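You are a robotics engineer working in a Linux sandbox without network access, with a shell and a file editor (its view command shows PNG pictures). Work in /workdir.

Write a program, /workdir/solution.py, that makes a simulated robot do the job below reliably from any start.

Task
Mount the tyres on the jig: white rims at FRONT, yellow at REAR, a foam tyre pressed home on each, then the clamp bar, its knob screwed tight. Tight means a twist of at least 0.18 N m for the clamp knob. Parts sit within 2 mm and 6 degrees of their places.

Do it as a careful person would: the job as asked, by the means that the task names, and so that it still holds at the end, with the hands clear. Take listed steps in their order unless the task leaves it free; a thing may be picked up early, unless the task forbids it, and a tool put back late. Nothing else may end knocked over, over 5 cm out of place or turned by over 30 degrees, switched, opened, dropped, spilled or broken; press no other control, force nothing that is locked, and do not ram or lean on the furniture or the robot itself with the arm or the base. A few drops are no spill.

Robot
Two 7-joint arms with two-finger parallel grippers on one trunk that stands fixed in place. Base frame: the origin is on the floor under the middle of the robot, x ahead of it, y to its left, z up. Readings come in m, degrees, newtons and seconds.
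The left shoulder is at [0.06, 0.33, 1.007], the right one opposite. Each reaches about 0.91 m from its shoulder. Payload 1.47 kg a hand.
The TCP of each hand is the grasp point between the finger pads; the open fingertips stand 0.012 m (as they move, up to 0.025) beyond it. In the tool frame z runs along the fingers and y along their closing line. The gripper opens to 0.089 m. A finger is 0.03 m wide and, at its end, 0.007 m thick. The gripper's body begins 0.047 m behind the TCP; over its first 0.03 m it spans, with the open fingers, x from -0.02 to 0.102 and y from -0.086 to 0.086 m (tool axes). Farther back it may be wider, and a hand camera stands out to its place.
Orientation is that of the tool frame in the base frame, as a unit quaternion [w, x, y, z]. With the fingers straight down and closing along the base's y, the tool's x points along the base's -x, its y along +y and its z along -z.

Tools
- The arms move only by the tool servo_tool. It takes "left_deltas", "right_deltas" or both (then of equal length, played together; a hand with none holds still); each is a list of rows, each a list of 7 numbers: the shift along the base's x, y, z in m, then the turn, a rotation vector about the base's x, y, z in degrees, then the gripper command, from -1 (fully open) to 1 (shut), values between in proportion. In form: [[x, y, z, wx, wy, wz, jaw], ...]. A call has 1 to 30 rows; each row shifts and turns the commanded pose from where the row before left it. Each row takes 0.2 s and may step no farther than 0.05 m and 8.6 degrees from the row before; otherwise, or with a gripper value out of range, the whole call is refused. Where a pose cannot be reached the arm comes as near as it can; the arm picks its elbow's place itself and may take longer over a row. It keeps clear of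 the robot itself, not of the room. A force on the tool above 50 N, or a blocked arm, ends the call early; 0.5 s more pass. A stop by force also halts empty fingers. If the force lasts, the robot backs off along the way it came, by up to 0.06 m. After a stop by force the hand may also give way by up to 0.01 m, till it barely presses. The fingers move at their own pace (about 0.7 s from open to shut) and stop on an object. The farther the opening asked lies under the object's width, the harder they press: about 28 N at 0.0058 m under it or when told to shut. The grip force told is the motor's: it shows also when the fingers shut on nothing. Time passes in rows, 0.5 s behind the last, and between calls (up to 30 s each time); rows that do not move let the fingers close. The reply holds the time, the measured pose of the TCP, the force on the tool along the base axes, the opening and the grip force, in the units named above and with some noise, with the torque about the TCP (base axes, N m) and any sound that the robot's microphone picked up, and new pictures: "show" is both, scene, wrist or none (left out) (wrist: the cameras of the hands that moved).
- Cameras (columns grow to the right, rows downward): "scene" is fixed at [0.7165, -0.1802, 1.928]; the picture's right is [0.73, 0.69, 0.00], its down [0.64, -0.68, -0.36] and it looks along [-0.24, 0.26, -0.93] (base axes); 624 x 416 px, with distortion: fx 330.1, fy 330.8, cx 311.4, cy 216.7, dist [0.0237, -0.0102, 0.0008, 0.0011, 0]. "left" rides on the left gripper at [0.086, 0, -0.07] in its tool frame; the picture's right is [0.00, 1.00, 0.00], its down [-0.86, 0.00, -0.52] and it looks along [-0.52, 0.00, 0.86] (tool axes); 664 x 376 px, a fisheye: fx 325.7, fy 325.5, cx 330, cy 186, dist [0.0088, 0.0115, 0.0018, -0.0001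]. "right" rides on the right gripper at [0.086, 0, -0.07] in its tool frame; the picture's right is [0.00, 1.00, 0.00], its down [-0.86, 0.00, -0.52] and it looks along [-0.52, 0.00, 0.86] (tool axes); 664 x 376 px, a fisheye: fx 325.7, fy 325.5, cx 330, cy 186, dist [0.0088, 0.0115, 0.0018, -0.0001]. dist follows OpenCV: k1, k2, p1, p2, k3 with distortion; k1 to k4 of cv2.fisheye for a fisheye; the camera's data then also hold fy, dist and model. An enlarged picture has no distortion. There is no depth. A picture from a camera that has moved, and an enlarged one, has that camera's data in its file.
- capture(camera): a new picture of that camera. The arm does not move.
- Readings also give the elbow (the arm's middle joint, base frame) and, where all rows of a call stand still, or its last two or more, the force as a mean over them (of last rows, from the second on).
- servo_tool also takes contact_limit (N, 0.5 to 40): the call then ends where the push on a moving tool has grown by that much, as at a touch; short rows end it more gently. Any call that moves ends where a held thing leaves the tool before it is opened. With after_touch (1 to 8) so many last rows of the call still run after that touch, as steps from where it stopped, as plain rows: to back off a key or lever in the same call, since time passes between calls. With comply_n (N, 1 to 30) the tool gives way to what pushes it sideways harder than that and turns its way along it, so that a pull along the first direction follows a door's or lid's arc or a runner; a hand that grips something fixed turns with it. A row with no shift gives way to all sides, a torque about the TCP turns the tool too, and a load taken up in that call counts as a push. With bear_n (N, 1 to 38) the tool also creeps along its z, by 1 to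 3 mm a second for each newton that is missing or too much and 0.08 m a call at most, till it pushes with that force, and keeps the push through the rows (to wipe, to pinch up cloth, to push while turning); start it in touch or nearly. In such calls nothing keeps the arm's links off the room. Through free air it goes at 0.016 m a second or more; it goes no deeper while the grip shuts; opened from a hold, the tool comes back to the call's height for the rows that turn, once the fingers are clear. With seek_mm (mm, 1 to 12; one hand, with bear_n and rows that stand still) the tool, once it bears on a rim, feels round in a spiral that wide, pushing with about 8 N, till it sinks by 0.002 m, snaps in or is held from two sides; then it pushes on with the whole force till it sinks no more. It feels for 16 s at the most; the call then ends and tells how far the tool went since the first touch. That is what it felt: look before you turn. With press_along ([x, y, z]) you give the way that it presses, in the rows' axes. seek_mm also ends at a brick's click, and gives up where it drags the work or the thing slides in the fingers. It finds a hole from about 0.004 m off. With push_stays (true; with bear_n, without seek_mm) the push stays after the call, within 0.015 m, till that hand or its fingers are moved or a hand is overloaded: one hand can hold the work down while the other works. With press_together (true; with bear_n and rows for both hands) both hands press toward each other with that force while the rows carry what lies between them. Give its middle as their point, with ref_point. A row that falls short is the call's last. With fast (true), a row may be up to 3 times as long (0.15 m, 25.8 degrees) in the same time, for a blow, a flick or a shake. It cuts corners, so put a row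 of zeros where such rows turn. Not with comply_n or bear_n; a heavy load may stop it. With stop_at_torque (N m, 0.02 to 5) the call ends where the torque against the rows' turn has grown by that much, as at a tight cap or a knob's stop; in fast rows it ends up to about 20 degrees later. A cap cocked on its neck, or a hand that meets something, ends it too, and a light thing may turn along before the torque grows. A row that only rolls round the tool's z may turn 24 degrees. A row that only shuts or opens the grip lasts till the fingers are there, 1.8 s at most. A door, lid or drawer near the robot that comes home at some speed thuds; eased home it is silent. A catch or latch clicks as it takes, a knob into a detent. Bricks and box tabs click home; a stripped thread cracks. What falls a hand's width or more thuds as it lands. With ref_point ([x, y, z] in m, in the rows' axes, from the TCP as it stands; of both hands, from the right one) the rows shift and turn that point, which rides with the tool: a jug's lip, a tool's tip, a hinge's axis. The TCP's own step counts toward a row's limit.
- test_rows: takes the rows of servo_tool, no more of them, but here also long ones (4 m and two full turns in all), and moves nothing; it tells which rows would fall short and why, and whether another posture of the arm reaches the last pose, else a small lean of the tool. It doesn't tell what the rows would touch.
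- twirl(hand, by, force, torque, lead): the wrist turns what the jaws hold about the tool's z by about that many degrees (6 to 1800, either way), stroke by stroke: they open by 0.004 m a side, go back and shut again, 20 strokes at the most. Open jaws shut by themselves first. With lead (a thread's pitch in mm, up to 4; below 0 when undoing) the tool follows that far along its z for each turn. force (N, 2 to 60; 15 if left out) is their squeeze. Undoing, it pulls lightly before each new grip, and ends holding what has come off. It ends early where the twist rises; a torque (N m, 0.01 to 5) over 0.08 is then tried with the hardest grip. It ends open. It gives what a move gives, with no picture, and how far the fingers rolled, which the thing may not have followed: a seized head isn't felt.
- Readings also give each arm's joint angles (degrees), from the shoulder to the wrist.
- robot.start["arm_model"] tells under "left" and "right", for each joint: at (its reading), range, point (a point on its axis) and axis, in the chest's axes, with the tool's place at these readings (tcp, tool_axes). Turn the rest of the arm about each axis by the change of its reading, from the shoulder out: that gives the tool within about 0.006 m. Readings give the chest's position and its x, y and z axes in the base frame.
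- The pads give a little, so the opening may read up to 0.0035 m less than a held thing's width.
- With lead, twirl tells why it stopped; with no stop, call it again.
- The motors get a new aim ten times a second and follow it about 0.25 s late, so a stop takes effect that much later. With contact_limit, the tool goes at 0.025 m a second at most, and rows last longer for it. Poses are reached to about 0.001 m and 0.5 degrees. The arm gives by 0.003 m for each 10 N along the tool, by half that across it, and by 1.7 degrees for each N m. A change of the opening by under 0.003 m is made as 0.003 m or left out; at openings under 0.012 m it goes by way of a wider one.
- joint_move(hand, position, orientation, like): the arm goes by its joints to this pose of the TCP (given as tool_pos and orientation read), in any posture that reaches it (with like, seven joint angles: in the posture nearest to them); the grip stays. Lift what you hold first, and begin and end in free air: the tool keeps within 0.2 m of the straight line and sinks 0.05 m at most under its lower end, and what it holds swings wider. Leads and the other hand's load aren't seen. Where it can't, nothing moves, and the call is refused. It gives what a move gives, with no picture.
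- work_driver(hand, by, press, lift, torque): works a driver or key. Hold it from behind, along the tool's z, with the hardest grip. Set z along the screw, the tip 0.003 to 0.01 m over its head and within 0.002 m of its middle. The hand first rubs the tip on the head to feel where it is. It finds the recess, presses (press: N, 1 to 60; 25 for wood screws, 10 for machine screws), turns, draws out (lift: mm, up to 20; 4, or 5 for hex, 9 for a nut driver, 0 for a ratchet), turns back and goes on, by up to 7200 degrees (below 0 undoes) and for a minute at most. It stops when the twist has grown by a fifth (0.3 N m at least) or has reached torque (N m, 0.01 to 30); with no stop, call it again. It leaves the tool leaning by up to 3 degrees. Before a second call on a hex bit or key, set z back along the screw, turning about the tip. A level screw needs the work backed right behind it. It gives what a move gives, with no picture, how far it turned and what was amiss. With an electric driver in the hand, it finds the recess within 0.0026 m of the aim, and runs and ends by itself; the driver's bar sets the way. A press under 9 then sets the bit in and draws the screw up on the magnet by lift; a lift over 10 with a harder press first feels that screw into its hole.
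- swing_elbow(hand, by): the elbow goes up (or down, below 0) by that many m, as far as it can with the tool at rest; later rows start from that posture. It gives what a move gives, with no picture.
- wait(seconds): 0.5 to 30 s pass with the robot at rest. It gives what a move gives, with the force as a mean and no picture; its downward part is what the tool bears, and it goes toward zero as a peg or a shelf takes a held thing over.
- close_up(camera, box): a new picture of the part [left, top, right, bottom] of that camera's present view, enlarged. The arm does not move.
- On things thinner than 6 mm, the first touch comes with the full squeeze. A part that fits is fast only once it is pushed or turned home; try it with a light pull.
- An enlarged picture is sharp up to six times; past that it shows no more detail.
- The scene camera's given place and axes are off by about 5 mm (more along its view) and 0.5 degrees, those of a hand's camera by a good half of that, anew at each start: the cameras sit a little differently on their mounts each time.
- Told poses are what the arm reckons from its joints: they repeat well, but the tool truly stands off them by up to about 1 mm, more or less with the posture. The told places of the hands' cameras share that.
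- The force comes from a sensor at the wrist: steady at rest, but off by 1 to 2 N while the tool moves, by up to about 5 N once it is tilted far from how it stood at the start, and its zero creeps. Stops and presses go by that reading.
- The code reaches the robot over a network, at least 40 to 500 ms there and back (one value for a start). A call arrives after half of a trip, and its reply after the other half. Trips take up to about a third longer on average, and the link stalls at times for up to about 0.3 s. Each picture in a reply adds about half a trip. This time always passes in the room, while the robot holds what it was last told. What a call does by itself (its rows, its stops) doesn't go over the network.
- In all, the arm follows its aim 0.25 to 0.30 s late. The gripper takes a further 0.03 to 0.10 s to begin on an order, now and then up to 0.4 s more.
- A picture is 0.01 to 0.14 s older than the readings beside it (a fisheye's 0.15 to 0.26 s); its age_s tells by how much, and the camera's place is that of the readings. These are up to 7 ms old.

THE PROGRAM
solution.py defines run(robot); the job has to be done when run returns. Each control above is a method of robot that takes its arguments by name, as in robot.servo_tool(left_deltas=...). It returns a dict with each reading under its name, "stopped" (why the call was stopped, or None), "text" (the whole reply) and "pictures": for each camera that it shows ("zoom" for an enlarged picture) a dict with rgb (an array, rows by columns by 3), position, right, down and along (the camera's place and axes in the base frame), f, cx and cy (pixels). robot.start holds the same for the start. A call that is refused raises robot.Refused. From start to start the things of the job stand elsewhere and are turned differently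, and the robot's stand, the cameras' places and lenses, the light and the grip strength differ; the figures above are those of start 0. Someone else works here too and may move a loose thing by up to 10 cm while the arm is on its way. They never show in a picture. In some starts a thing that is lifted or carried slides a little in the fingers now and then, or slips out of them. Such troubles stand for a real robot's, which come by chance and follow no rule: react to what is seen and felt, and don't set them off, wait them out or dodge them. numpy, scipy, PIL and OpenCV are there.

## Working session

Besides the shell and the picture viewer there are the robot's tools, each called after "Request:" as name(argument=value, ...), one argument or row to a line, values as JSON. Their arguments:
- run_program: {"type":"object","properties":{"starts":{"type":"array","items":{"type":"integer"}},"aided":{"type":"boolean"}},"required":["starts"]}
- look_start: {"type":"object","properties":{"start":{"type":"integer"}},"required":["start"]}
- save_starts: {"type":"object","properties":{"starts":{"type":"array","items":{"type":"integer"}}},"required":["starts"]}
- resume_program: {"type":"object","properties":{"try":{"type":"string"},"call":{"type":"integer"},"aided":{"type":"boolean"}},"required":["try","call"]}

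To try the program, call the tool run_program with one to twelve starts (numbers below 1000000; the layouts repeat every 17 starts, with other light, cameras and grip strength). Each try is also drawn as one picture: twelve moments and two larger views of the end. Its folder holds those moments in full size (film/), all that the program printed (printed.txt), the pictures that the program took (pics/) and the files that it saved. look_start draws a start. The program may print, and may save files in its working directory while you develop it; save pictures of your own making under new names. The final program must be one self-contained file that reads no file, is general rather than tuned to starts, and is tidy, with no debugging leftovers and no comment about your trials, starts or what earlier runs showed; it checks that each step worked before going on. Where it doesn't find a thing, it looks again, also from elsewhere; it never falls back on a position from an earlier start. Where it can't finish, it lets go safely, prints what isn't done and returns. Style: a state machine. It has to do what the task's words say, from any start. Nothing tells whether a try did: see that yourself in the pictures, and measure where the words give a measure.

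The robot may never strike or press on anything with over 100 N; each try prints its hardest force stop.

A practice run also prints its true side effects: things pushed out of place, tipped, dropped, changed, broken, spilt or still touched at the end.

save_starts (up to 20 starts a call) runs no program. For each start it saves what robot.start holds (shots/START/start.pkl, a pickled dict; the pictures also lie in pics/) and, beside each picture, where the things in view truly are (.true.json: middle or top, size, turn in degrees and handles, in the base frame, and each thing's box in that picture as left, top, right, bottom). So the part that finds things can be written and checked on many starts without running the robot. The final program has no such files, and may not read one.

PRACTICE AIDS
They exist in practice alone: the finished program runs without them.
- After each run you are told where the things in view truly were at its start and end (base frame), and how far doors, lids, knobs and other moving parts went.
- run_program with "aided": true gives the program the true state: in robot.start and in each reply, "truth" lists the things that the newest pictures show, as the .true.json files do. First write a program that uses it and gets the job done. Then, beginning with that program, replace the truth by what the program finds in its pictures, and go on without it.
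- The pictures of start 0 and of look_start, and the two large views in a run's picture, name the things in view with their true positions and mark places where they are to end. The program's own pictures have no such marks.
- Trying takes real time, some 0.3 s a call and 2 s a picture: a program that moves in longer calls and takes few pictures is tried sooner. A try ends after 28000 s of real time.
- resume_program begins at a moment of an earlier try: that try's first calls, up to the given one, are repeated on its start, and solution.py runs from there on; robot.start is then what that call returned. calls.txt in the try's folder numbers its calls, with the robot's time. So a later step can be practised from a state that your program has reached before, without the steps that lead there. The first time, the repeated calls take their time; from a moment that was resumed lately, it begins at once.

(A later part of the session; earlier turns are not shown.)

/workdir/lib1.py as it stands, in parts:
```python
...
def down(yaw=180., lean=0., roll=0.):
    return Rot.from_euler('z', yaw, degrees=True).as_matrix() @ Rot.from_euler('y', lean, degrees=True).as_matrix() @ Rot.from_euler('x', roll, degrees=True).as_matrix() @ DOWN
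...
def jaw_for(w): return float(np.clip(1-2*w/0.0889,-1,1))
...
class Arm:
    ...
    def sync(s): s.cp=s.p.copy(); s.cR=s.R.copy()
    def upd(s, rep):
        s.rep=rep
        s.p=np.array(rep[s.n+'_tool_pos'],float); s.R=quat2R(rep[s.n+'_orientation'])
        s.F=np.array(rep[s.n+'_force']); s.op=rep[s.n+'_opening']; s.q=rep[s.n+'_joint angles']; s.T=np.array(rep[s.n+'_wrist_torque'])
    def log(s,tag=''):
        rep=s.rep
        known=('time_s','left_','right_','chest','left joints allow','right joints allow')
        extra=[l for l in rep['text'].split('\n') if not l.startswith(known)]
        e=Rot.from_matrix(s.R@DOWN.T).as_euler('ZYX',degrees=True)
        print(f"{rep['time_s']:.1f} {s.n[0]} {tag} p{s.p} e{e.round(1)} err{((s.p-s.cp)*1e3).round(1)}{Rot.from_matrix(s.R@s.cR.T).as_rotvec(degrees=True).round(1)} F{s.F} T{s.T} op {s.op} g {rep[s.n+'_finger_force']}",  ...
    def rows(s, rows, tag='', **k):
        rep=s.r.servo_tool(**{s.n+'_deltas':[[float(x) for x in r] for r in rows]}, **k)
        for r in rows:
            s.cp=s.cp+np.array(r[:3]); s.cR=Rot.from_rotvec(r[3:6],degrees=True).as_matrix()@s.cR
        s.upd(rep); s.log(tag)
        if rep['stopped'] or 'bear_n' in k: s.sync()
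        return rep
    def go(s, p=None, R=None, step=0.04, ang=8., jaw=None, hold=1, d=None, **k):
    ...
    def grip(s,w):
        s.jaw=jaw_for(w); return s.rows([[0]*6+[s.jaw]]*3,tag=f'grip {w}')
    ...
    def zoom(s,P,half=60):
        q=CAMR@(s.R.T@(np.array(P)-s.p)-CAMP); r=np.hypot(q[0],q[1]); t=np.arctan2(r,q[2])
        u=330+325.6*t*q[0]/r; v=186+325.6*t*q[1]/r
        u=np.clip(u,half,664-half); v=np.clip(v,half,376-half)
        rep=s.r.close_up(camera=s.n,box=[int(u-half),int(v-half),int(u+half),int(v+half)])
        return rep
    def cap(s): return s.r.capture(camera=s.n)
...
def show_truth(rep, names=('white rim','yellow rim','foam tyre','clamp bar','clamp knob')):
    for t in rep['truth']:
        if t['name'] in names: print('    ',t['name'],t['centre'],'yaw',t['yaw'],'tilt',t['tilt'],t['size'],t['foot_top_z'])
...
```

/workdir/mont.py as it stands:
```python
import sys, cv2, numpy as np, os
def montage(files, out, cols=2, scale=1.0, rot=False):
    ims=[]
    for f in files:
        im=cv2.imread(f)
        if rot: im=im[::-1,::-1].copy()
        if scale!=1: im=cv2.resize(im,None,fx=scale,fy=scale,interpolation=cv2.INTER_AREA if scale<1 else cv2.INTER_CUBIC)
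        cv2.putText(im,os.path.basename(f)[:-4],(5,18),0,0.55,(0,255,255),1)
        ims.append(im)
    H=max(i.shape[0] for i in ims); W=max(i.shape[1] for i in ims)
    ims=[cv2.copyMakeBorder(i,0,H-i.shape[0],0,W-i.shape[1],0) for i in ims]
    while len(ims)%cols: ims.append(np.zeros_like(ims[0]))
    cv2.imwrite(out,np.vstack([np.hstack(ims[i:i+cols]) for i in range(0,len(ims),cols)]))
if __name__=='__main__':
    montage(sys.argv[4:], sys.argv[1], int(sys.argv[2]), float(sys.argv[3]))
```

View /workdir/v/m.png

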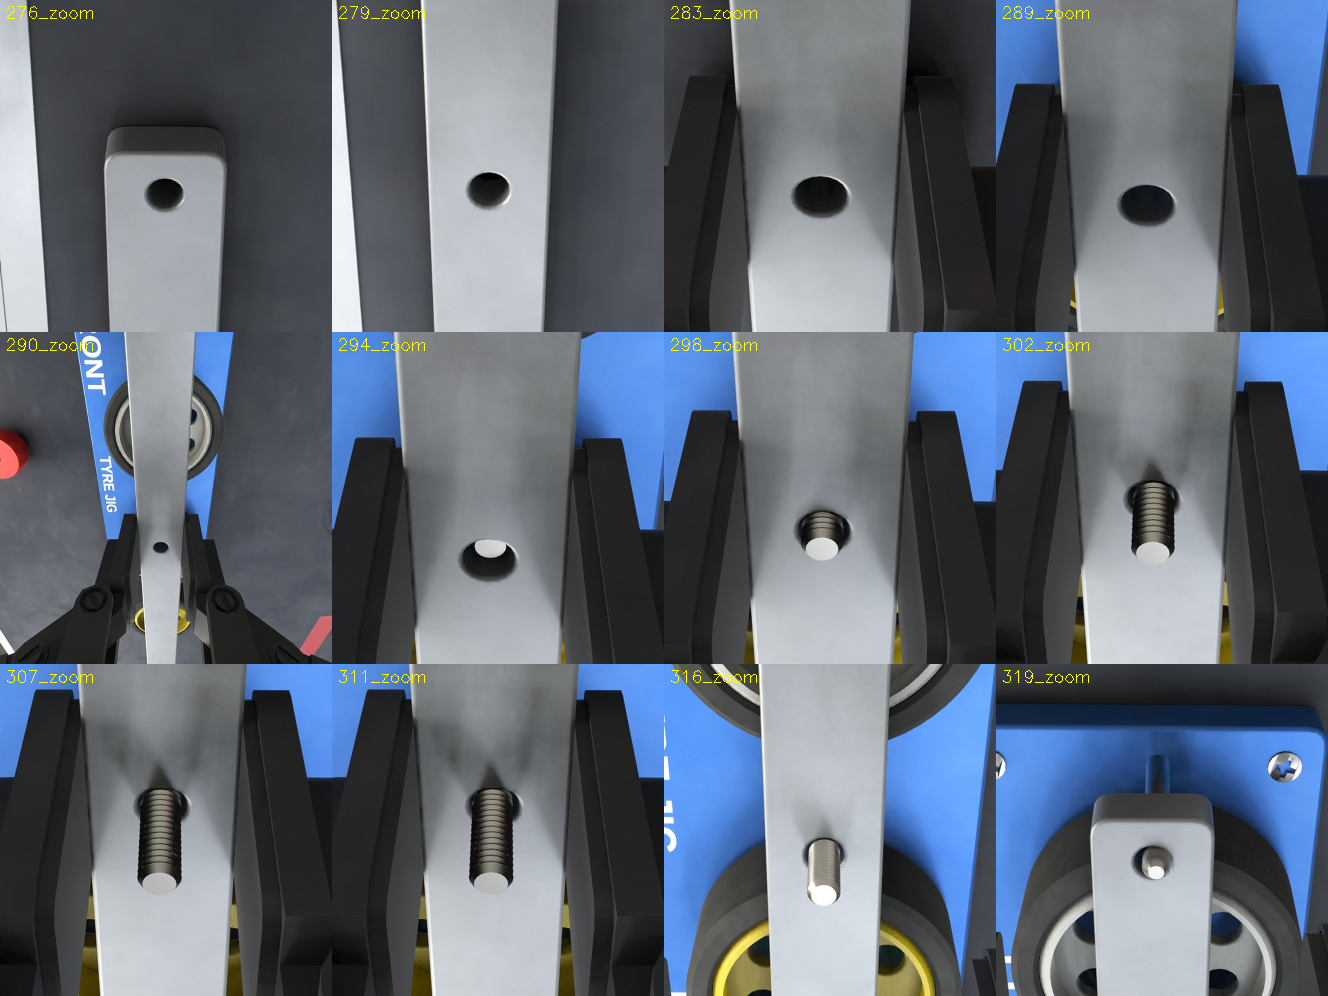

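```bash
cd /workdir; cat lib1.py > solution.py; cat >> solution.py <<'EOF'

def near(rep,name,P):
    return min([t for t in rep['truth'] if t['name']==name],key=lambda t:np.linalg.norm(np.array(t['centre'])-P))
def run(robot):
    L=Arm(robot,'left',jaw_for(0.05)); R=Arm(robot,'right')
    B=np.array([0.479,0.105,0.83])
    L.go(B+[0,0,0.07],down(200)); t=near(L.cap(),'clamp knob',B); print(t)
    B=np.array(t['centre'])
    L.go(B+[0,0,0.06],down(200)); L.zoom(B,50)
    L.go([B[0],B[1],0.850],step=0.01,contact_limit=6)
    L.zoom(B,70)
    L.grip(0.02)
    L.zoom(B,70)
    L.go([B[0],B[1],0.94]); t=near(L.cap(),'clamp knob',B); print(t)
    G=np.array([0.585,0.0795,0.878])
    L.go([G[0],G[1],0.94],down(200))
    L.go([G[0],G[1],0.918],step=0.01); t=near(L.cap(),'clamp knob',B); print(t); L.zoom(G+[0,0,0.015],80)
    for i in range(10):
        rep=L.go(d=[0,0,-0.002],hold=2)
        if i%2==1:
            show_truth(L.cap(),['clamp knob']); L.zoom(G+[0,0,0.01],80)
        if L.F[2]>4 or rep['stopped']: break
    show_truth(L.cap(),['clamp knob'])
    for i in range(3):
        rep=robot.twirl(hand='left',by=360,force=15,torque=0.25,lead=1.0); L.upd(rep); L.log('twirl'); L.sync()
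        show_truth(L.cap(),['clamp knob']); L.zoom(G+[0,0,0.01],80)
EOF
```

```text
(no output)
```

Request:
resume_program(
  try="010_start3",
  call=269,
  aided=true,
)

```text
start 3: the program ran to its end; ended at 473 s after 41 calls; force stops 0; side effects: none; picture: runs/011_start3/film.png
truly, at the start (base frame, m): white rim middle [0.481, 0.198, 0.833], turned -97.0 degrees; white rim middle [0.618, 0.301, 0.833], turned -18.0 degrees; yellow rim middle [0.611, 0.438, 0.833], turned -55.0 degrees; yellow rim middle [0.466, 0.302, 0.833], turned -61.0 degrees; clamp bar middle [0.416, 0.056, 0.825], turned -89.0 degrees; foam tyre middle [0.487, -0.133, 0.832], turned -113.0 degrees; foam tyre middle [0.481, -0.276, 0.832], turned -123.0 degrees; foam tyre middle [0.617, -0.161, 0.832], turned -67.0 degrees; foam tyre middle [0.602, -0.287, 0.832], turned -85.0 degrees; clamp knob middle [0.479, 0.105, 0.83], turned 110.0 degrees; lid middle [0.77, 0.37, 0.983], turned -90.0 degrees; fuel bottle middle [0.77, 0.37, 0.904], turned -90.0 degrees
truly, at the end (base frame, m): white rim middle [0.585, 0.204, 0.845], turned -90.0 degrees; white rim middle [0.585, 0.126, 0.845], turned 30.0 degrees; yellow rim middle [0.585, 0.034, 0.845], turned 25.0 degrees; yellow rim middle [0.585, -0.044, 0.845], turned 29.0 degrees; clamp bar middle [0.585, 0.079, 0.863], turned -90.0 degrees; foam tyre middle [0.585, 0.204, 0.846], turned -25.0 degrees; foam tyre middle [0.585, 0.126, 0.846], turned -33.0 degrees; foam tyre middle [0.585, 0.034, 0.846], turned 21.0 degrees; foam tyre middle [0.585, -0.044, 0.846], turned 5.0 degrees; clamp knob middle [0.585, 0.08, 0.881], turned 110.0 degrees; lab beaker middle [0.86, 0.19, 0.867], turned -90.0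 degrees; lid middle [0.83, 0.29, 0.903], turned -90.0 degrees; receiver battery middle [0.895, 0.025, 0.827], turned -105.0 degrees; shock oil bottle middle [0.83, 0.29, 0.864], turned -90.0 degrees; receiver battery middle [0.89, -0.05, 0.827], turned -70.0 degrees; fuel bottle middle [0.77, 0.37, 0.904], turned -90.0 degrees
truly, parts that move: front left steering knuckle turns from -18 (shut) to 18 (open) degrees: -0 at the start, -0 to -0 on the way, -0 at the end; front left suspension arm turns from 0 (shut) to 4 (open) degrees: -0 at the start, -0 to -0 on the way, -0 at the end; front left tie rod turns from -20 (shut) to 20 (open) degrees: 0 at the start, 0 to 0 on the way, 0 at the end; front right suspension arm turns from 0 (shut) to 4 (open) degrees: -0 at the start, -0 to -0 on the way, -0 at the end; front right steering knuckle turns from -18 (shut) to 18 (open) degrees: -0 at the start, -0 to -0 on the way, -0 at the end
.3] T[-0.01 -0.13  0.01] op 0.03 g 25.3  
382.3 l  p[0.5843 0.0792 0.9138] e[-160.3    0.    -0.2] err[-0.7 -0.3 -0.2][ 0.2  0.  -0.3] F[-0.6 -0.1 -0.4] T[ 0.02 -0.09 -0.01] op 0.03 g 25.4  
     clamp knob [0.585, 0.08, 0.894] yaw 110.0 tilt 1 [0.03, 0.03, 0.02] [0.884, 0.904]
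384.3 l  p[0.5844 0.0789 0.912 ] e[-160.3    0.    -0.2] err[-0.6 -0.6  0. ][ 0.2  0.  -0.3] F[-0.6  0.  -0.4] T[ 0.01 -0.09 -0.01] op 0.03 g 25.5  
385.7 l  p[0.5846 0.079  0.91  ] e[-160.3    0.    -0.2] err[-0.4 -0.5  0. ][ 0.2  0.  -0.3] F[-0.6  0.  -0.4] T[-0.01 -0.1  -0.01] op 0.03 g 26.0  
     clamp knob [0.586, 0.08, 0.89] yaw 110.0 tilt 1 [0.03, 0.03, 0.02] [0.88, 0.901]
387.7 l  p[0.5843 0.079  0.9081] e[-160.3    0.    -0.2] err[-0.7 -0.5  0.1][ 0.2  0.  -0.3] F[-0.8  0.1 -0.4] T[-0.02 -0.1   0.  ] op 0.03 g 25.2  
389.1 l  p[0.5843 0.0791 0.9059] e[-160.3    0.    -0.2] err[-0.7 -0.4 -0.1][ 0.2  0.  -0.3] F[-0.7  0.  -0.4] T[ 0.  -0.1  0. ] op 0.03 g 24.8  
     clamp knob [0.585, 0.08, 0.886] yaw 110.0 tilt 1 [0.03, 0.03, 0.02] [0.876, 0.896]
391.1 l  p[0.5841 0.0793 0.9037] e[-160.3   -0.1   -0.2] err[-0.9 -0.2 -0.3][ 0.2  0.2 -0.3] F[-2.2  0.6 -0.5] T[ 0.02 -0.09 -0.01] op 0.03 g 25.3  
392.4 l  p[0.5841 0.0793 0.9037] e[-160.3    0.    -0.1] err[-0.9 -0.2  1.7][ 0.1  0.  -0.3] F[-1.6  0.5  2. ] T[ 0.01 -0.07 -0.01] op 0.03 g 25.9  
     clamp knob [0.585, 0.08, 0.884] yaw 110.0 tilt 0 [0.03, 0.03, 0.02] [0.874, 0.894]
394.4 l  p[0.5841 0.0793 0.9037] e[-160.3    0.    -0.1] err[-0.9 -0.2  3.7][ 0.1  0.  -0.3] F[-2.7  1.1  5.5] T[ 0.01 -0.04 -0.01] op 0.03 g 26.0  
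     clamp knob [0.585, 0.08, 0.884] yaw 110.0 tilt 0 [0.03, 0.03, 0.02] [0.874, 0.894]
414.0 l twirl p[0.5847 0.0796 0.9028] e[19.9 -0.5  0. ] err[-0.3  0.1  2.8][ -0.7  -0.3 179.9] F[-0.5  0.2 -0.2] T[-0.02 -0.08  0.01] op 0.0447 g 0.0  ['fingers rolled: 360.0', 'strokes: 3']
     clamp knob [0.585, 0.08, 0.883] yaw 110.0 tilt 0 [0.03, 0.03, 0.02] [0.873, 0.893]
442.9 l twirl p[0.5848 0.0799 0.9018] e[19.9 -0.2 -0.4] err[ 0.1  0.3 -1. ][-0.5  0.1 -0. ] F[-0.8  0.  -0.3] T[-0.02 -0.11 -0.01] op 0.0447 g 0.0  ['fingers rolled: 360.0', 'strokes: 3']
     clamp knob [0.585, 0.08, 0.882] yaw 110.0 tilt 0 [0.03, 0.03, 0.02] [0.872, 0.892]
472.0 l twirl p[0.5859 0.08   0.9015] e[19.8 -0.2 -0.7] err[ 1.1  0.1 -0.3][-0.3 -0.2 -0.1] F[-0.8  0.1 -0.4] T[-0.01 -0.13 -0.01] op 0.0447 g 0.2  ['fingers rolled: 360.0', 'strokes: 3']
     clamp knob [0.585, 0.08, 0.881] yaw 110.0 tilt 0 [0.03, 0.03, 0.02] [0.871, 0.891]
```

```bash
cd /workdir; cut -c1-400 runs/011_start3/printed.txt;  python3 mont.py v/m.png 4 0.5 runs/011_start3/pics/*zoom.png; tail -n 22 runs/011_start3/calls.txt
```

```text
367.4 l  p[0.4778 0.1044 0.8996] e[-160.4    0.    -0.2] err[-1.2 -0.6 -0.4][ 0.2  0.  -0.4] F[-0.6  0.  -0.3] T[ 0.  -0.1  0. ] op 0.0495 g 0.1  
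{'name': 'clamp knob', 'centre': [0.479, 0.105, 0.83], 'size': [0.03, 0.03, 0.02], 'yaw': 110.0, 'tilt': 0, 'foot_top_z': [0.82, 0.84]}
368.9 l  p[0.4784 0.1046 0.8902] e[-160.3    0.    -0.2] err[-0.6 -0.4  0.2][ 0.2  0.  -0.3] F[-0.8 -0.2 -0.2] T[ 0.03 -0.11  0.  ] op 0.0495 g 0.0  
371.7 l  p[0.478  0.1046 0.8496] e[-160.3    0.    -0.2] err[-1.  -0.4 -0.4][ 0.2  0.  -0.3] F[-0.6 -0.2 -0.2] T[ 0.03 -0.1   0.01] op 0.0495 g 0.0  
373.6 l grip 0.02 p[0.478  0.1046 0.8497] e[-160.3    0.    -0.2] err[-1.  -0.4 -0.3][ 0.2  0.  -0.3] F[-0.6 -0.2 -0.1] T[ 0.02 -0.08  0.01] op 0.03 g 25.3  
375.5 l  p[0.4786 0.1048 0.9403] e[-160.3    0.    -0.1] err[-0.4 -0.2  0.3][ 0.1  0.  -0.3] F[-0.6 -0.1 -0.6] T[ 0.01 -0.09  0.  ] op 0.03 g 26.1  
{'name': 'clamp knob', 'centre': [0.48, 0.105, 0.921], 'size': [0.03, 0.03, 0.02], 'yaw': 110.0, 'tilt': 1, 'foot_top_z': [0.911, 0.931]}
377.4 l  p[0.5842 0.0788 0.9391] e[-160.3    0.    -0.2] err[-0.8 -0.7 -0.9][ 0.2  0.  -0.3] F[-0.5 -0.1 -0.2] T[ 0.02 -0.07 -0.01] op 0.03 g 25.6  
378.9 l  p[0.5843 0.0792 0.9175] e[-160.3    0.    -0.1] err[-0.7 -0.3 -0.5][ 0.1  0.  -0.3] F[-0.6  0.  -0.2] T[-0.01 -0.08  0.01] op 0.03 g 25.4  
{'name': 'clamp knob', 'centre': [0.585, 0.08, 0.898], 'size': [0.03, 0.03, 0.02], 'yaw': 110.0, 'tilt': 1, 'foot_top_z': [0.888, 0.908]}
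381.0 l  p[0.5841 0.0791 0.9156] e[-160.3    0.    -0.2] err[-0.9 -0.4 -0.4][ 0.2  0.  -0.3] F[-0.8  0.  -0.3] T[-0.01 -0.13  0.01] op 0.03 g 25.3  
382.3 l  p[0.5843 0.0792 0.9138] e[-160.3    0.    -0.2] err[-0.7 -0.3 -0.2][ 0.2  0.  -0.3] F[-0.6 -0.1 -0.4] T[ 0.02 -0.09 -0.01] op 0.03 g 25.4  
     clamp knob [0.585, 0.08, 0.894] yaw 110.0 tilt 1 [0.03, 0.03, 0.02] [0.884, 0.904]
384.3 l  p[0.5844 0.0789 0.912 ] e[-160.3    0.    -0.2] err[-0.6 -0.6  0. ][ 0.2  0.  -0.3] F[-0.6  0.  -0.4] T[ 0.01 -0.09 -0.01] op 0.03 g 25.5  
385.7 l  p[0.5846 0.079  0.91  ] e[-160.3    0.    -0.2] err[-0.4 -0.5  0. ][ 0.2  0.  -0.3] F[-0.6  0.  -0.4] T[-0.01 -0.1  -0.01] op 0.03 g 26.0  
     clamp knob [0.586, 0.08, 0.89] yaw 110.0 tilt 1 [0.03, 0.03, 0.02] [0.88, 0.901]
387.7 l  p[0.5843 0.079  0.9081] e[-160.3    0.    -0.2] err[-0.7 -0.5  0.1][ 0.2  0.  -0.3] F[-0.8  0.1 -0.4] T[-0.02 -0.1   0.  ] op 0.03 g 25.2  
389.1 l  p[0.5843 0.0791 0.9059] e[-160.3    0.    -0.2] err[-0.7 -0.4 -0.1][ 0.2  0.  -0.3] F[-0.7  0.  -0.4] T[ 0.  -0.1  0. ] op 0.03 g 24.8  
     clamp knob [0.585, 0.08, 0.886] yaw 110.0 tilt 1 [0.03, 0.03, 0.02] [0.876, 0.896]
391.1 l  p[0.5841 0.0793 0.9037] e[-160.3   -0.1   -0.2] err[-0.9 -0.2 -0.3][ 0.2  0.2 -0.3] F[-2.2  0.6 -0.5] T[ 0.02 -0.09 -0.01] op 0.03 g 25.3  
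392.4 l  p[0.5841 0.0793 0.9037] e[-160.3    0.    -0.1] err[-0.9 -0.2  1.7][ 0.1  0.  -0.3] F[-1.6  0.5  2. ] T[ 0.01 -0.07 -0.01] op 0.03 g 25.9  
     clamp knob [0.585, 0.08, 0.884] yaw 110.0 tilt 0 [0.03, 0.03, 0.02] [0.874, 0.894]
394.4 l  p[0.5841 0.0793 0.9037] e[-160.3    0.    -0.1] err[-0.9 -0.2  3.7][ 0.1  0.  -0.3] F[-2.7  1.1  5.5] T[ 0.01 -0.04 -0.01] op 0.03 g 26.0  
     clamp knob [0.585, 0.08, 0.884] yaw 110.0 tilt 0 [0.03, 0.03, 0.02] [0.874, 0.894]
414.0 l twirl p[0.5847 0.0796 0.9028] e[19.9 -0.5  0. ] err[-0.3  0.1  2.8][ -0.7  -0.3 179.9] F[-0.5  0.2 -0.2] T[-0.02 -0.08  0.01] op 0.0447 g 0.0  ['fingers rolled: 360.0', 'strokes: 3']
     clamp knob [0.585, 0.08, 0.883] yaw 110.0 tilt 0 [0.03, 0.03, 0.02] [0.873, 0.893]
442.9 l twirl p[0.5848 0.0799 0.9018] e[19.9 -0.2 -0.4] err[ 0.1  0.3 -1. ][-0.5  0.1 -0. ] F[-0.8  0.  -0.3] T[-0.02 -0.11 -0.01] op 0.0447 g 0.0  ['fingers rolled: 360.0', 'strokes: 3']
     clamp knob [0.585, 0.08, 0.882] yaw 110.0 tilt 0 [0.03, 0.03, 0.02] [0.872, 0.892]
472.0 l twirl p[0.5859 0.08   0.9015] e[19.8 -0.2 -0.7] err[ 1.1  0.1 -0.3][-0.3 -0.2 -0.1] F[-0.8  0.1 -0.4] T[-0.01 -0.13 -0.01] op 0.0447 g 0.2  ['fingers rolled: 360.0', 'strokes: 3']
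     clamp knob [0.585, 0.08, 0.881] yaw 110.0 tilt 0 [0.03, 0.03, 0.02] [0.871, 0.891]
289 385.7 s servo_tool
290 385.9 s capture
291 386.3 s close_up
292 387.7 s servo_tool
293 389.1 s servo_tool
294 389.3 s capture
295 389.6 s close_up
296 391.1 s servo_tool
297 392.4 s servo_tool
298 392.6 s capture
299 392.9 s close_up
300 394.4 s servo_tool
301 394.7 s capture
302 414.0 s twirl
303 414.3 s capture
304 414.8 s close_up
305 442.9 s twirl
306 443.2 s capture
307 443.5 s close_up
308 472.0 s twirl
309 472.2 s capture
310 472.5 s close_up
```

View /workdir/v/m.png

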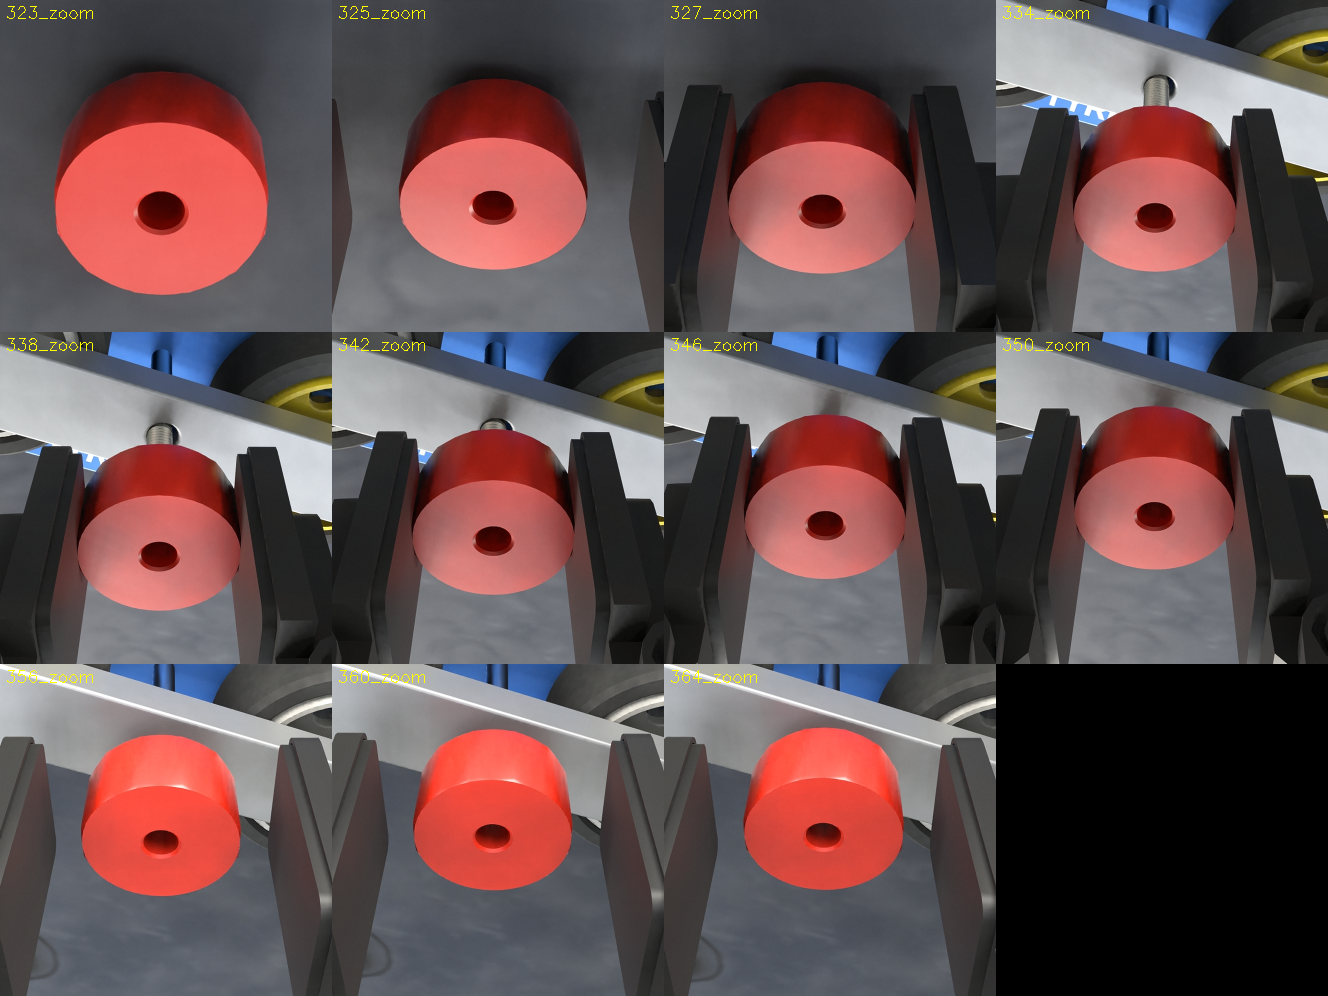

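```bash
cd /workdir; cat lib1.py > solution.py; cat >> solution.py <<'EOF'

def run(robot):
    L=Arm(robot,'left',jaw_for(0.045)); R=Arm(robot,'right')
    G=np.array([0.585,0.0795,0.878])
    print(L.q)
    for i in range(2):
        rep=robot.twirl(hand='left',by=1800 if i==0 else 90,force=15,torque=0.25,lead=1.0); L.upd(rep); L.log('twirl'); L.sync(); print(rep.keys()); print(L.q)
        show_truth(L.cap(),['clamp knob','clamp bar']); L.zoom(G+[0,0,0.01],80)
    L.go(R=down(140)); L.go(R=down(200))
    L.grip(0.015)
    for i in range(12):
        L.rows([[0,0,0,0,0,-2,L.jaw]]+[[0]*6+[L.jaw]]*2)
        if abs(L.T[2])>0.35: break
    show_truth(L.cap(),['clamp knob','clamp bar'])
    L.grip(0.05)
    L.go(d=[0,0,0.06])
    show_truth(L.cap())
EOF
```

```text
(no output)
```

Request:
resume_program(
  try="011_start3",
  call=308,
  aided=true,
)

```text
start 3: the program ran to its end; ended at 582 s after 25 calls; force stops 0; side effects: none; picture: runs/012_start3/film.png
truly, at the start (base frame, m): white rim middle [0.481, 0.198, 0.833], turned -97.0 degrees; white rim middle [0.618, 0.301, 0.833], turned -18.0 degrees; yellow rim middle [0.611, 0.438, 0.833], turned -55.0 degrees; yellow rim middle [0.466, 0.302, 0.833], turned -61.0 degrees; clamp bar middle [0.416, 0.056, 0.825], turned -89.0 degrees; foam tyre middle [0.487, -0.133, 0.832], turned -113.0 degrees; foam tyre middle [0.481, -0.276, 0.832], turned -123.0 degrees; foam tyre middle [0.617, -0.161, 0.832], turned -67.0 degrees; foam tyre middle [0.602, -0.287, 0.832], turned -85.0 degrees; clamp knob middle [0.479, 0.105, 0.83], turned 110.0 degrees; lid middle [0.77, 0.37, 0.983], turned -90.0 degrees; fuel bottle middle [0.77, 0.37, 0.904], turned -90.0 degrees
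truly, at the end (base frame, m): white rim middle [0.585, 0.204, 0.845], turned -90.0 degrees; white rim middle [0.585, 0.126, 0.845], turned 30.0 degrees; yellow rim middle [0.585, 0.034, 0.845], turned 25.0 degrees; yellow rim middle [0.585, -0.044, 0.845], turned 29.0 degrees; clamp bar middle [0.585, 0.079, 0.863], turned -90.0 degrees; foam tyre middle [0.585, 0.204, 0.846], turned -25.0 degrees; foam tyre middle [0.585, 0.126, 0.846], turned -33.0 degrees; foam tyre middle [0.585, 0.034, 0.846], turned 21.0 degrees; foam tyre middle [0.585, -0.044, 0.846], turned 5.0 degrees; clamp knob middle [0.585, 0.08, 0.878], turned 140.0 degrees; lab beaker middle [0.86, 0.19, 0.867], turned -90.0 degrees; lid middle [0.83, 0.29, 0.903], turned -90.0 degrees; shock oil bottle middle [0.83, 0.29, 0.864], turned -90.0 degrees; receiver battery middle [0.895, 0.025, 0.827], turned -105.0 degrees; lid middle [0.77, 0.37, 0.983], turned -90.0 degrees; fuel bottle middle [0.77, 0.37, 0.904], turned -90.0 degrees
truly, parts that move: front left steering knuckle turns from -18 (shut) to 18 (open) degrees: -0 at the start, -0 to -0 on the way, -0 at the end
 0.2 -0.2] F[-0.8  0.  -0.3] T[ 0.01 -0.12  0.  ] op 0.0297 g 28.3  
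570.3 l  p[0.5849 0.0798 0.8992] e[-172.1   -0.2    0.2] err[-0.2 -0.3 -0.6][-0.2  0.2 -0.1] F[-0.4  0.1 -0.4] T[-0.02 -0.09  0.02] op 0.0297 g 27.6  
571.7 l  p[0.5849 0.0798 0.8992] e[-174.3   -0.2    0.2] err[-0.2 -0.3 -0.6][-0.2  0.2 -0.3] F[-1.3  0.3 -0.1] T[-0.03 -0.13  0.01] op 0.0297 g 27.5  
573.0 l  p[0.5849 0.0798 0.8992] e[-176.3   -0.2    0.1] err[-0.2 -0.3 -0.6][-0.1  0.2 -0.3] F[-0.9  0.  -0.3] T[-0.01 -0.15  0.  ] op 0.0297 g 27.1  
574.4 l  p[0.5849 0.0797 0.8992] e[-178.2   -0.2    0.1] err[-0.2 -0.4 -0.6][-0.1  0.2 -0.2] F[-0.2 -0.6 -0.3] T[ 0.03 -0.07  0.01] op 0.0297 g 27.6  
575.8 l  p[0.585  0.0797 0.8992] e[179.8  -0.2   0. ] err[-0.1 -0.4 -0.6][-0.   0.2 -0.2] F[-0.3 -0.4 -0.3] T[ 0.07 -0.11  0.01] op 0.0297 g 28.5  
577.2 l  p[0.585  0.0797 0.8992] e[177.6  -0.2   0. ] err[-0.1 -0.4 -0.6][ 0.   0.2 -0.4] F[-0.7 -0.4 -0.3] T[ 0.02 -0.16  0.03] op 0.0297 g 27.5  
578.5 l  p[0.585  0.0797 0.8991] e[175.9  -0.2   0. ] err[-0.1 -0.4 -0.7][ 0.   0.2 -0.1] F[-0.8 -0.6 -0.2] T[ 0.02 -0.15  0.  ] op 0.0297 g 27.8  
     clamp bar [0.585, 0.079, 0.863] yaw -90.0 tilt 0 [0.34, 0.022, 0.01] [0.858, 0.868]
     clamp knob [0.585, 0.08, 0.878] yaw 140.0 tilt 0 [0.03, 0.03, 0.02] [0.868, 0.888]
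580.6 l grip 0.05 p[0.5849 0.0797 0.8991] e[175.9  -0.2   0. ] err[-0.2 -0.4 -0.7][ 0.   0.2 -0.1] F[-0.9  0.  -0.2] T[ 0.   -0.13  0.  ] op 0.0495 g 0.1  
582.0 l  p[0.585  0.0804 0.9595] e[175.8  -0.3   0.2] err[-0.1  0.3 -0.3][-0.2  0.4 -0.2] F[-0.7  0.1 -0.5] T[ 0.   -0.1  -0.01] op 0.0495 g 0.1  
     white rim [0.585, 0.204, 0.845] yaw -90.0 tilt 0 [0.054, 0.054, 0.026] [0.832, 0.858]
     white rim [0.585, 0.126, 0.845] yaw 30.0 tilt 0 [0.054, 0.054, 0.026] [0.832, 0.858]
     yellow rim [0.585, 0.034, 0.845] yaw 25.0 tilt 0 [0.054, 0.054, 0.026] [0.832, 0.858]
     yellow rim [0.585, -0.044, 0.845] yaw 29.0 tilt 0 [0.054, 0.054, 0.026] [0.832, 0.858]
     clamp bar [0.585, 0.079, 0.863] yaw -90.0 tilt 0 [0.34, 0.022, 0.01] [0.858, 0.868]
     foam tyre [0.585, 0.204, 0.846] yaw -25.0 tilt 0 [0.062, 0.062, 0.024] [0.834, 0.858]
     foam tyre [0.585, 0.126, 0.846] yaw -33.0 tilt 0 [0.062, 0.062, 0.024] [0.834, 0.858]
     foam tyre [0.585, 0.034, 0.846] yaw 21.0 tilt 0 [0.062, 0.062, 0.024] [0.834, 0.858]
     foam tyre [0.585, -0.044, 0.846] yaw 5.0 tilt 0 [0.062, 0.062, 0.024] [0.834, 0.858]
     clamp knob [0.585, 0.08, 0.878] yaw 140.0 tilt 0 [0.03, 0.03, 0.02] [0.868, 0.888]
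```

```bash
cd /workdir; cut -c1-500 runs/012_start3/printed.txt
```

```text
[-3.7, 28.1, 35.2, 96.1, -18.0, 60.6, -123.0]
531.8 l twirl p[0.5849 0.0796 0.8999] e[-29.5  -0.9  -0.1] err[ 0.2 -0.3 -1.4][  0.7  -0.4 -49.5] F[-0.9 -0.2 -0.2] T[ 0.03 -0.13  0.  ] op 0.0444 g 0.0  ['fingers rolled: 950.0', 'strokes: 6']
dict_keys(['stopped', 'text', 'time_s', 'left_tool_pos', 'left_orientation', 'left_force', 'left_mean force', 'left_wrist_torque', 'left_opening', 'left_finger_force', 'left_joint angles', 'left_elbow', 'right_tool_pos', 'right_orientation', 'right_force', 'right_mean force', 'right_wrist_torque', 'right_opening', 'right_finger_force', 'right_joint angles', 'right_elbow', 'chest position', 'chest axes', 'fingers rolled', 'strokes', 'truth', 'pictures'])
[-8.0, 30.2, 40.9, 95.7, -21.9, 61.6, -170.1]
     clamp bar [0.585, 0.079, 0.863] yaw -90.0 tilt 0 [0.34, 0.022, 0.01] [0.858, 0.868]
     clamp knob [0.585, 0.08, 0.878] yaw -107.0 tilt 0 [0.03, 0.03, 0.02] [0.868, 0.888]
552.7 l twirl p[0.5851 0.0801 0.8998] e[ 0.8 -0.5 -1.1] err[ 0.2  0.5 -0.1][-0.9  0.7 30.3] F[-0.8  0.1 -0.5] T[-0.01 -0.11  0.  ] op 0.0444 g 0.1  ['fingers rolled: 90.0', 'strokes: 2']
dict_keys(['stopped', 'text', 'time_s', 'left_tool_pos', 'left_orientation', 'left_force', 'left_mean force', 'left_wrist_torque', 'left_opening', 'left_finger_force', 'left_joint angles', 'left_elbow', 'right_tool_pos', 'right_orientation', 'right_force', 'right_mean force', 'right_wrist_torque', 'right_opening', 'right_finger_force', 'right_joint angles', 'right_elbow', 'chest position', 'chest axes', 'fingers rolled', 'strokes', 'truth', 'pictures'])
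[-4.5, 28.5, 35.8, 96.1, -17.9, 60.4, -142.5]
     clamp bar [0.585, 0.079, 0.863] yaw -90.0 tilt 0 [0.34, 0.022, 0.01] [0.858, 0.868]
     clamp knob [0.585, 0.08, 0.878] yaw 163.0 tilt 0 [0.03, 0.03, 0.02] [0.868, 0.888]
557.9 l  p[0.5851 0.0801 0.8992] e[139.8  -0.2   0.1] err[ 0.   0.  -0.6][ 0.1  0.2 -0.2] F[-0.7 -0.2 -0.4] T[ 0.03 -0.11  0.  ] op 0.0444 g 0.0  
560.5 l  p[0.585  0.08   0.8994] e[-160.5   -0.3    0.3] err[-0.1 -0.1 -0.4][-0.4  0.2 -0.5] F[-0.9  0.  -0.4] T[ 0.01 -0.13  0.  ] op 0.0444 g 0.1  
562.2 l grip 0.015 p[0.585  0.0798 0.8993] e[-160.5   -0.3    0.3] err[-0.1 -0.3 -0.5][-0.4  0.2 -0.5] F[-0.2 -0.8 -0.3] T[-0.02 -0.13 -0.03] op 0.0297 g 27.7  
563.5 l  p[0.585  0.0798 0.8993] e[-162.3   -0.1    0.2] err[-0.1 -0.3 -0.5][-0.2  0.1 -0.3] F[-0.7 -0.4 -0.3] T[ 0.02 -0.12  0.01] op 0.0297 g 28.0  
564.9 l  p[0.585  0.0798 0.8992] e[-164.4   -0.3    0.2] err[-0.1 -0.3 -0.6][-0.3  0.2 -0.4] F[-0.4 -0.7 -0.3] T[ 0.08 -0.09 -0.01] op 0.0297 g 27.6  
566.2 l  p[0.5849 0.0798 0.8992] e[-166.6   -0.3    0.2] err[-0.2 -0.3 -0.6][-0.3  0.2 -0.6] F[-0.9 -0.2 -0.3] T[-0.01 -0.12  0.  ] op 0.0297 g 28.2  
567.6 l  p[0.5849 0.0798 0.8992] e[-168.2   -0.3    0.2] err[-0.2 -0.3 -0.6][-0.3  0.2 -0.2] F[-1.   0.  -0.1] T[-0.02 -0.12  0.02] op 0.0297 g 28.0  
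568.9 l  p[0.5849 0.0798 0.8992] e[-170.2   -0.2    0.2] err[-0.2 -0.3 -0.6][-0.2  0.2 -0.2] F[-0.8  0.  -0.3] T[ 0.01 -0.12  0.  ] op 0.0297 g 28.3  
570.3 l  p[0.5849 0.0798 0.8992] e[-172.1   -0.2    0.2] err[-0.2 -0.3 -0.6][-0.2  0.2 -0.1] F[-0.4  0.1 -0.4] T[-0.02 -0.09  0.02] op 0.0297 g 27.6  
571.7 l  p[0.5849 0.0798 0.8992] e[-174.3   -0.2    0.2] err[-0.2 -0.3 -0.6][-0.2  0.2 -0.3] F[-1.3  0.3 -0.1] T[-0.03 -0.13  0.01] op 0.0297 g 27.5  
573.0 l  p[0.5849 0.0798 0.8992] e[-176.3   -0.2    0.1] err[-0.2 -0.3 -0.6][-0.1  0.2 -0.3] F[-0.9  0.  -0.3] T[-0.01 -0.15  0.  ] op 0.0297 g 27.1  
574.4 l  p[0.5849 0.0797 0.8992] e[-178.2   -0.2    0.1] err[-0.2 -0.4 -0.6][-0.1  0.2 -0.2] F[-0.2 -0.6 -0.3] T[ 0.03 -0.07  0.01] op 0.0297 g 27.6  
575.8 l  p[0.585  0.0797 0.8992] e[179.8  -0.2   0. ] err[-0.1 -0.4 -0.6][-0.   0.2 -0.2] F[-0.3 -0.4 -0.3] T[ 0.07 -0.11  0.01] op 0.0297 g 28.5  
577.2 l  p[0.585  0.0797 0.8992] e[177.6  -0.2   0. ] err[-0.1 -0.4 -0.6][ 0.   0.2 -0.4] F[-0.7 -0.4 -0.3] T[ 0.02 -0.16  0.03] op 0.0297 g 27.5  
578.5 l  p[0.585  0.0797 0.8991] e[175.9  -0.2   0. ] err[-0.1 -0.4 -0.7][ 0.   0.2 -0.1] F[-0.8 -0.6 -0.2] T[ 0.02 -0.15  0.  ] op 0.0297 g 27.8  
     clamp bar [0.585, 0.079, 0.863] yaw -90.0 tilt 0 [0.34, 0.022, 0.01] [0.858, 0.868]
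     clamp knob [0.585, 0.08, 0.878] yaw 140.0 tilt 0 [0.03, 0.03, 0.02] [0.868, 0.888]
580.6 l grip 0.05 p[0.5849 0.0797 0.8991] e[175.9  -0.2   0. ] err[-0.2 -0.4 -0.7][ 0.   0.2 -0.1] F[-0.9  0.  -0.2] T[ 0.   -0.13  0.  ] op 0.0495 g 0.1  
582.0 l  p[0.585  0.0804 0.9595] e[175.8  -0.3   0.2] err[-0.1  0.3 -0.3][-0.2  0.4 -0.2] F[-0.7  0.1 -0.5] T[ 0.   -0.1  -0.01] op 0.0495 g 0.1  
     white rim [0.585, 0.204, 0.845] yaw -90.0 tilt 0 [0.054, 0.054, 0.026] [0.832, 0.858]
     white rim [0.585, 0.126, 0.845] yaw 30.0 tilt 0 [0.054, 0.054, 0.026] [0.832, 0.858]
     yellow rim [0.585, 0.034, 0.845] yaw 25.0 tilt 0 [0.054, 0.054, 0.026] [0.832, 0.858]
     yellow rim [0.585, -0.044, 0.845] yaw 29.0 tilt 0 [0.054, 0.054, 0.026] [0.832, 0.858]
     clamp bar [0.585, 0.079, 0.863] yaw -90.0 tilt 0 [0.34, 0.022, 0.01] [0.858, 0.868]
     foam tyre [0.585, 0.204, 0.846] yaw -25.0 tilt 0 [0.062, 0.062, 0.024] [0.834, 0.858]
     foam tyre [0.585, 0.126, 0.846] yaw -33.0 tilt 0 [0.062, 0.062, 0.024] [0.834, 0.858]
     foam tyre [0.585, 0.034, 0.846] yaw 21.0 tilt 0 [0.062, 0.062, 0.024] [0.834, 0.858]
     foam tyre [0.585, -0.044, 0.846] yaw 5.0 tilt 0 [0.062, 0.062, 0.024] [0.834, 0.858]
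     clamp knob [0.585, 0.08, 0.878] yaw 140.0 tilt 0 [0.03, 0.03, 0.02] [0.868, 0.888]
```

```bash
cd /workdir; tail -n 8 runs/012_start3/calls.txt; cat lib1.py > solution.py; cat >> solution.py <<'EOF'

def run(robot):
    L=Arm(robot,'left',jaw_for(0.015)); R=Arm(robot,'right')
    G=np.array([0.585,0.0795,0.878])
    L.sync()
    for i in range(25):
        rep=L.rows([[0,0,0,0,0,-5,L.jaw]]+[[0]*6+[L.jaw]]*2)
        if abs(L.T[2])>0.22: break
    show_truth(L.cap(),['clamp knob','clamp bar'])
    L.grip(0.045)
    for i in range(1):
        rep=robot.twirl(hand='left',by=500,force=15,torque=0.3,lead=1.0); L.upd(rep); L.log('twirl'); L.sync(); print(L.q)
        show_truth(L.cap(),['clamp knob','clamp bar']); L.zoom(G+[0,0,0.01],80)
    L.go(R=down(140)); L.go(R=down(200))
    L.grip(0.015)
    for i in range(12):
        L.rows([[0,0,0,0,0,-1,L.jaw]]+[[0]*6+[L.jaw]]*2)
        if abs(L.T[2])>0.4: break
    show_truth(L.cap(),['clamp knob','clamp bar'])
    L.grip(0.05)
    L.go(d=[0,0,0.06])
    show_truth(L.cap(),['clamp knob','clamp bar'])
EOF
```

```text
326 574.4 s servo_tool
327 575.8 s servo_tool
328 577.2 s servo_tool
329 578.5 s servo_tool
330 578.7 s capture
331 580.6 s servo_tool
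332 582.0 s servo_tool
333 582.2 s capture
```

Request:
resume_program(
  try="012_start3",
  call=329,
  aided=true,
)

```text
start 3: the program ran to its end; ended at 639 s after 37 calls; force stops 0; side effects: none; picture: runs/013_start3/film.png
truly, at the start (base frame, m): white rim middle [0.481, 0.198, 0.833], turned -97.0 degrees; white rim middle [0.618, 0.301, 0.833], turned -18.0 degrees; yellow rim middle [0.611, 0.438, 0.833], turned -55.0 degrees; yellow rim middle [0.466, 0.302, 0.833], turned -61.0 degrees; clamp bar middle [0.416, 0.056, 0.825], turned -89.0 degrees; foam tyre middle [0.487, -0.133, 0.832], turned -113.0 degrees; foam tyre middle [0.481, -0.276, 0.832], turned -123.0 degrees; foam tyre middle [0.617, -0.161, 0.832], turned -67.0 degrees; foam tyre middle [0.602, -0.287, 0.832], turned -85.0 degrees; clamp knob middle [0.479, 0.105, 0.83], turned 110.0 degrees; lid middle [0.77, 0.37, 0.983], turned -90.0 degrees; fuel bottle middle [0.77, 0.37, 0.904], turned -90.0 degrees
truly, at the end (base frame, m): white rim middle [0.585, 0.204, 0.845], turned -90.0 degrees; white rim middle [0.585, 0.126, 0.845], turned 30.0 degrees; yellow rim middle [0.585, 0.034, 0.845], turned 25.0 degrees; yellow rim middle [0.585, -0.044, 0.845], turned 29.0 degrees; clamp bar middle [0.585, 0.079, 0.863], turned -90.0 degrees; foam tyre middle [0.585, 0.204, 0.846], turned -25.0 degrees; foam tyre middle [0.585, 0.126, 0.846], turned -33.0 degrees; foam tyre middle [0.585, 0.034, 0.846], turned 21.0 degrees; foam tyre middle [0.585, -0.044, 0.846], turned 5.0 degrees; clamp knob middle [0.585, 0.08, 0.878], turned 70.0 degrees; lab beaker middle [0.86, 0.19, 0.867], turned -90.0 degrees; lid middle [0.83, 0.29, 0.903], turned -90.0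 degrees; shock oil bottle middle [0.83, 0.29, 0.864], turned -90.0 degrees; receiver battery middle [0.895, 0.025, 0.827], turned -105.0 degrees; lid middle [0.77, 0.37, 0.983], turned -90.0 degrees; fuel bottle middle [0.77, 0.37, 0.904], turned -90.0 degrees
0.9] T[ 0.06 -0.14  0.04] op 0.0297 g 28.1  
620.7 l  p[0.585  0.0797 0.8997] e[-160.9   -0.1    0.1] err[-0.3 -0.2  0.3][-0.1  0.1  0.1] F[-1.5  0.3  1. ] T[ 0.07 -0.12  0.18] op 0.0297 g 27.5  
622.1 l  p[0.585  0.0797 0.8997] e[-161.7   -0.1    0.1] err[-0.3 -0.2  0.3][-0.1  0.1  0.3] F[-0.7  0.1 -0.1] T[-0.02 -0.17  0.22] op 0.0297 g 28.0  
623.4 l  p[0.585  0.0797 0.8997] e[-162.6   -0.1   -0. ] err[-0.3 -0.2  0.3][-0.   0.1  0.4] F[-1.1  0.   0.4] T[ 0.15 -0.1   0.1 ] op 0.0297 g 27.7  
624.8 l  p[0.5851 0.0797 0.8997] e[-163.7   -0.1   -0. ] err[-0.2 -0.2  0.3][-0.   0.1  0.3] F[-1.5  0.8  0.3] T[-0.02 -0.18  0.22] op 0.0297 g 28.0  
626.1 l  p[0.5851 0.0797 0.8996] e[-164.4   -0.1   -0.1] err[-0.2 -0.2  0.2][0.1 0.1 0.6] F[-0.4 -0.3 -0.4] T[ 0.01 -0.08  0.11] op 0.0291 g 27.7  
627.5 l  p[0.5852 0.0797 0.8996] e[-165.5   -0.1   -0.1] err[-0.1 -0.2  0.2][0.1 0.1 0.5] F[-1.3  0.4  0.6] T[ 0.15 -0.1   0.19] op 0.0297 g 28.1  
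628.9 l  p[0.5853 0.0797 0.8996] e[-166.4   -0.1   -0.2] err[ 0.  -0.2  0.2][0.2 0.1 0.6] F[-1.3  0.6  0.5] T[ 0.04 -0.15  0.24] op 0.0297 g 28.7  
630.2 l  p[0.5854 0.0797 0.8996] e[-167.6    0.    -0.2] err[ 0.1 -0.2  0.2][0.2 0.  0.4] F[ 0.6 -0.5 -0.5] T[-0.16 -0.15  0.25] op 0.0297 g 28.1  
631.5 l  p[0.5854 0.0797 0.8996] e[-168.3    0.    -0.2] err[ 0.1 -0.2  0.2][0.2 0.  0.7] F[-1.8  0.5  0.5] T[ 0.14 -0.17  0.18] op 0.0297 g 27.7  
632.9 l  p[0.5855 0.0797 0.8996] e[-169.4    0.1   -0.2] err[ 0.2 -0.2  0.2][ 0.2 -0.1  0.6] F[ 0.1  0.  -0.4] T[-0.21 -0.13  0.3 ] op 0.0297 g 28.4  
634.2 l  p[0.5856 0.0797 0.8996] e[-170.5    0.1   -0.2] err[ 0.3 -0.2  0.2][ 0.2 -0.1  0.5] F[-0.9  0.3 -0.1] T[ 0.05 -0.21  0.29] op 0.0297 g 27.9  
635.6 l  p[0.5856 0.0797 0.8996] e[-171.3    0.1   -0.2] err[ 0.3 -0.2  0.2][ 0.2 -0.1  0.7] F[-0.6  0.2 -0.3] T[-0.1  -0.17  0.41] op 0.0297 g 27.7  
     clamp bar [0.585, 0.079, 0.863] yaw -90.0 tilt 0 [0.34, 0.022, 0.01] [0.858, 0.868]
     clamp knob [0.585, 0.08, 0.878] yaw 70.0 tilt 0 [0.03, 0.03, 0.02] [0.868, 0.888]
637.4 l grip 0.05 p[0.5855 0.0797 0.8996] e[-172.     0.1   -0.3] err[ 0.2 -0.2  0.2][ 0.4 -0.1  0. ] F[-0.9  0.2 -0.4] T[-0.04 -0.14 -0.02] op 0.0495 g 0.0  
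638.8 l  p[0.5847 0.0801 0.9596] e[-172.    -0.1   -0.1] err[-0.6  0.2  0.2][0.1 0.1 0. ] F[-1.   0.1 -0.4] T[-0.02 -0.15  0.  ] op 0.0495 g 0.0  
     clamp bar [0.585, 0.079, 0.863] yaw -90.0 tilt 0 [0.34, 0.022, 0.01] [0.858, 0.868]
     clamp knob [0.585, 0.08, 0.878] yaw 70.0 tilt 0 [0.03, 0.03, 0.02] [0.868, 0.888]
```

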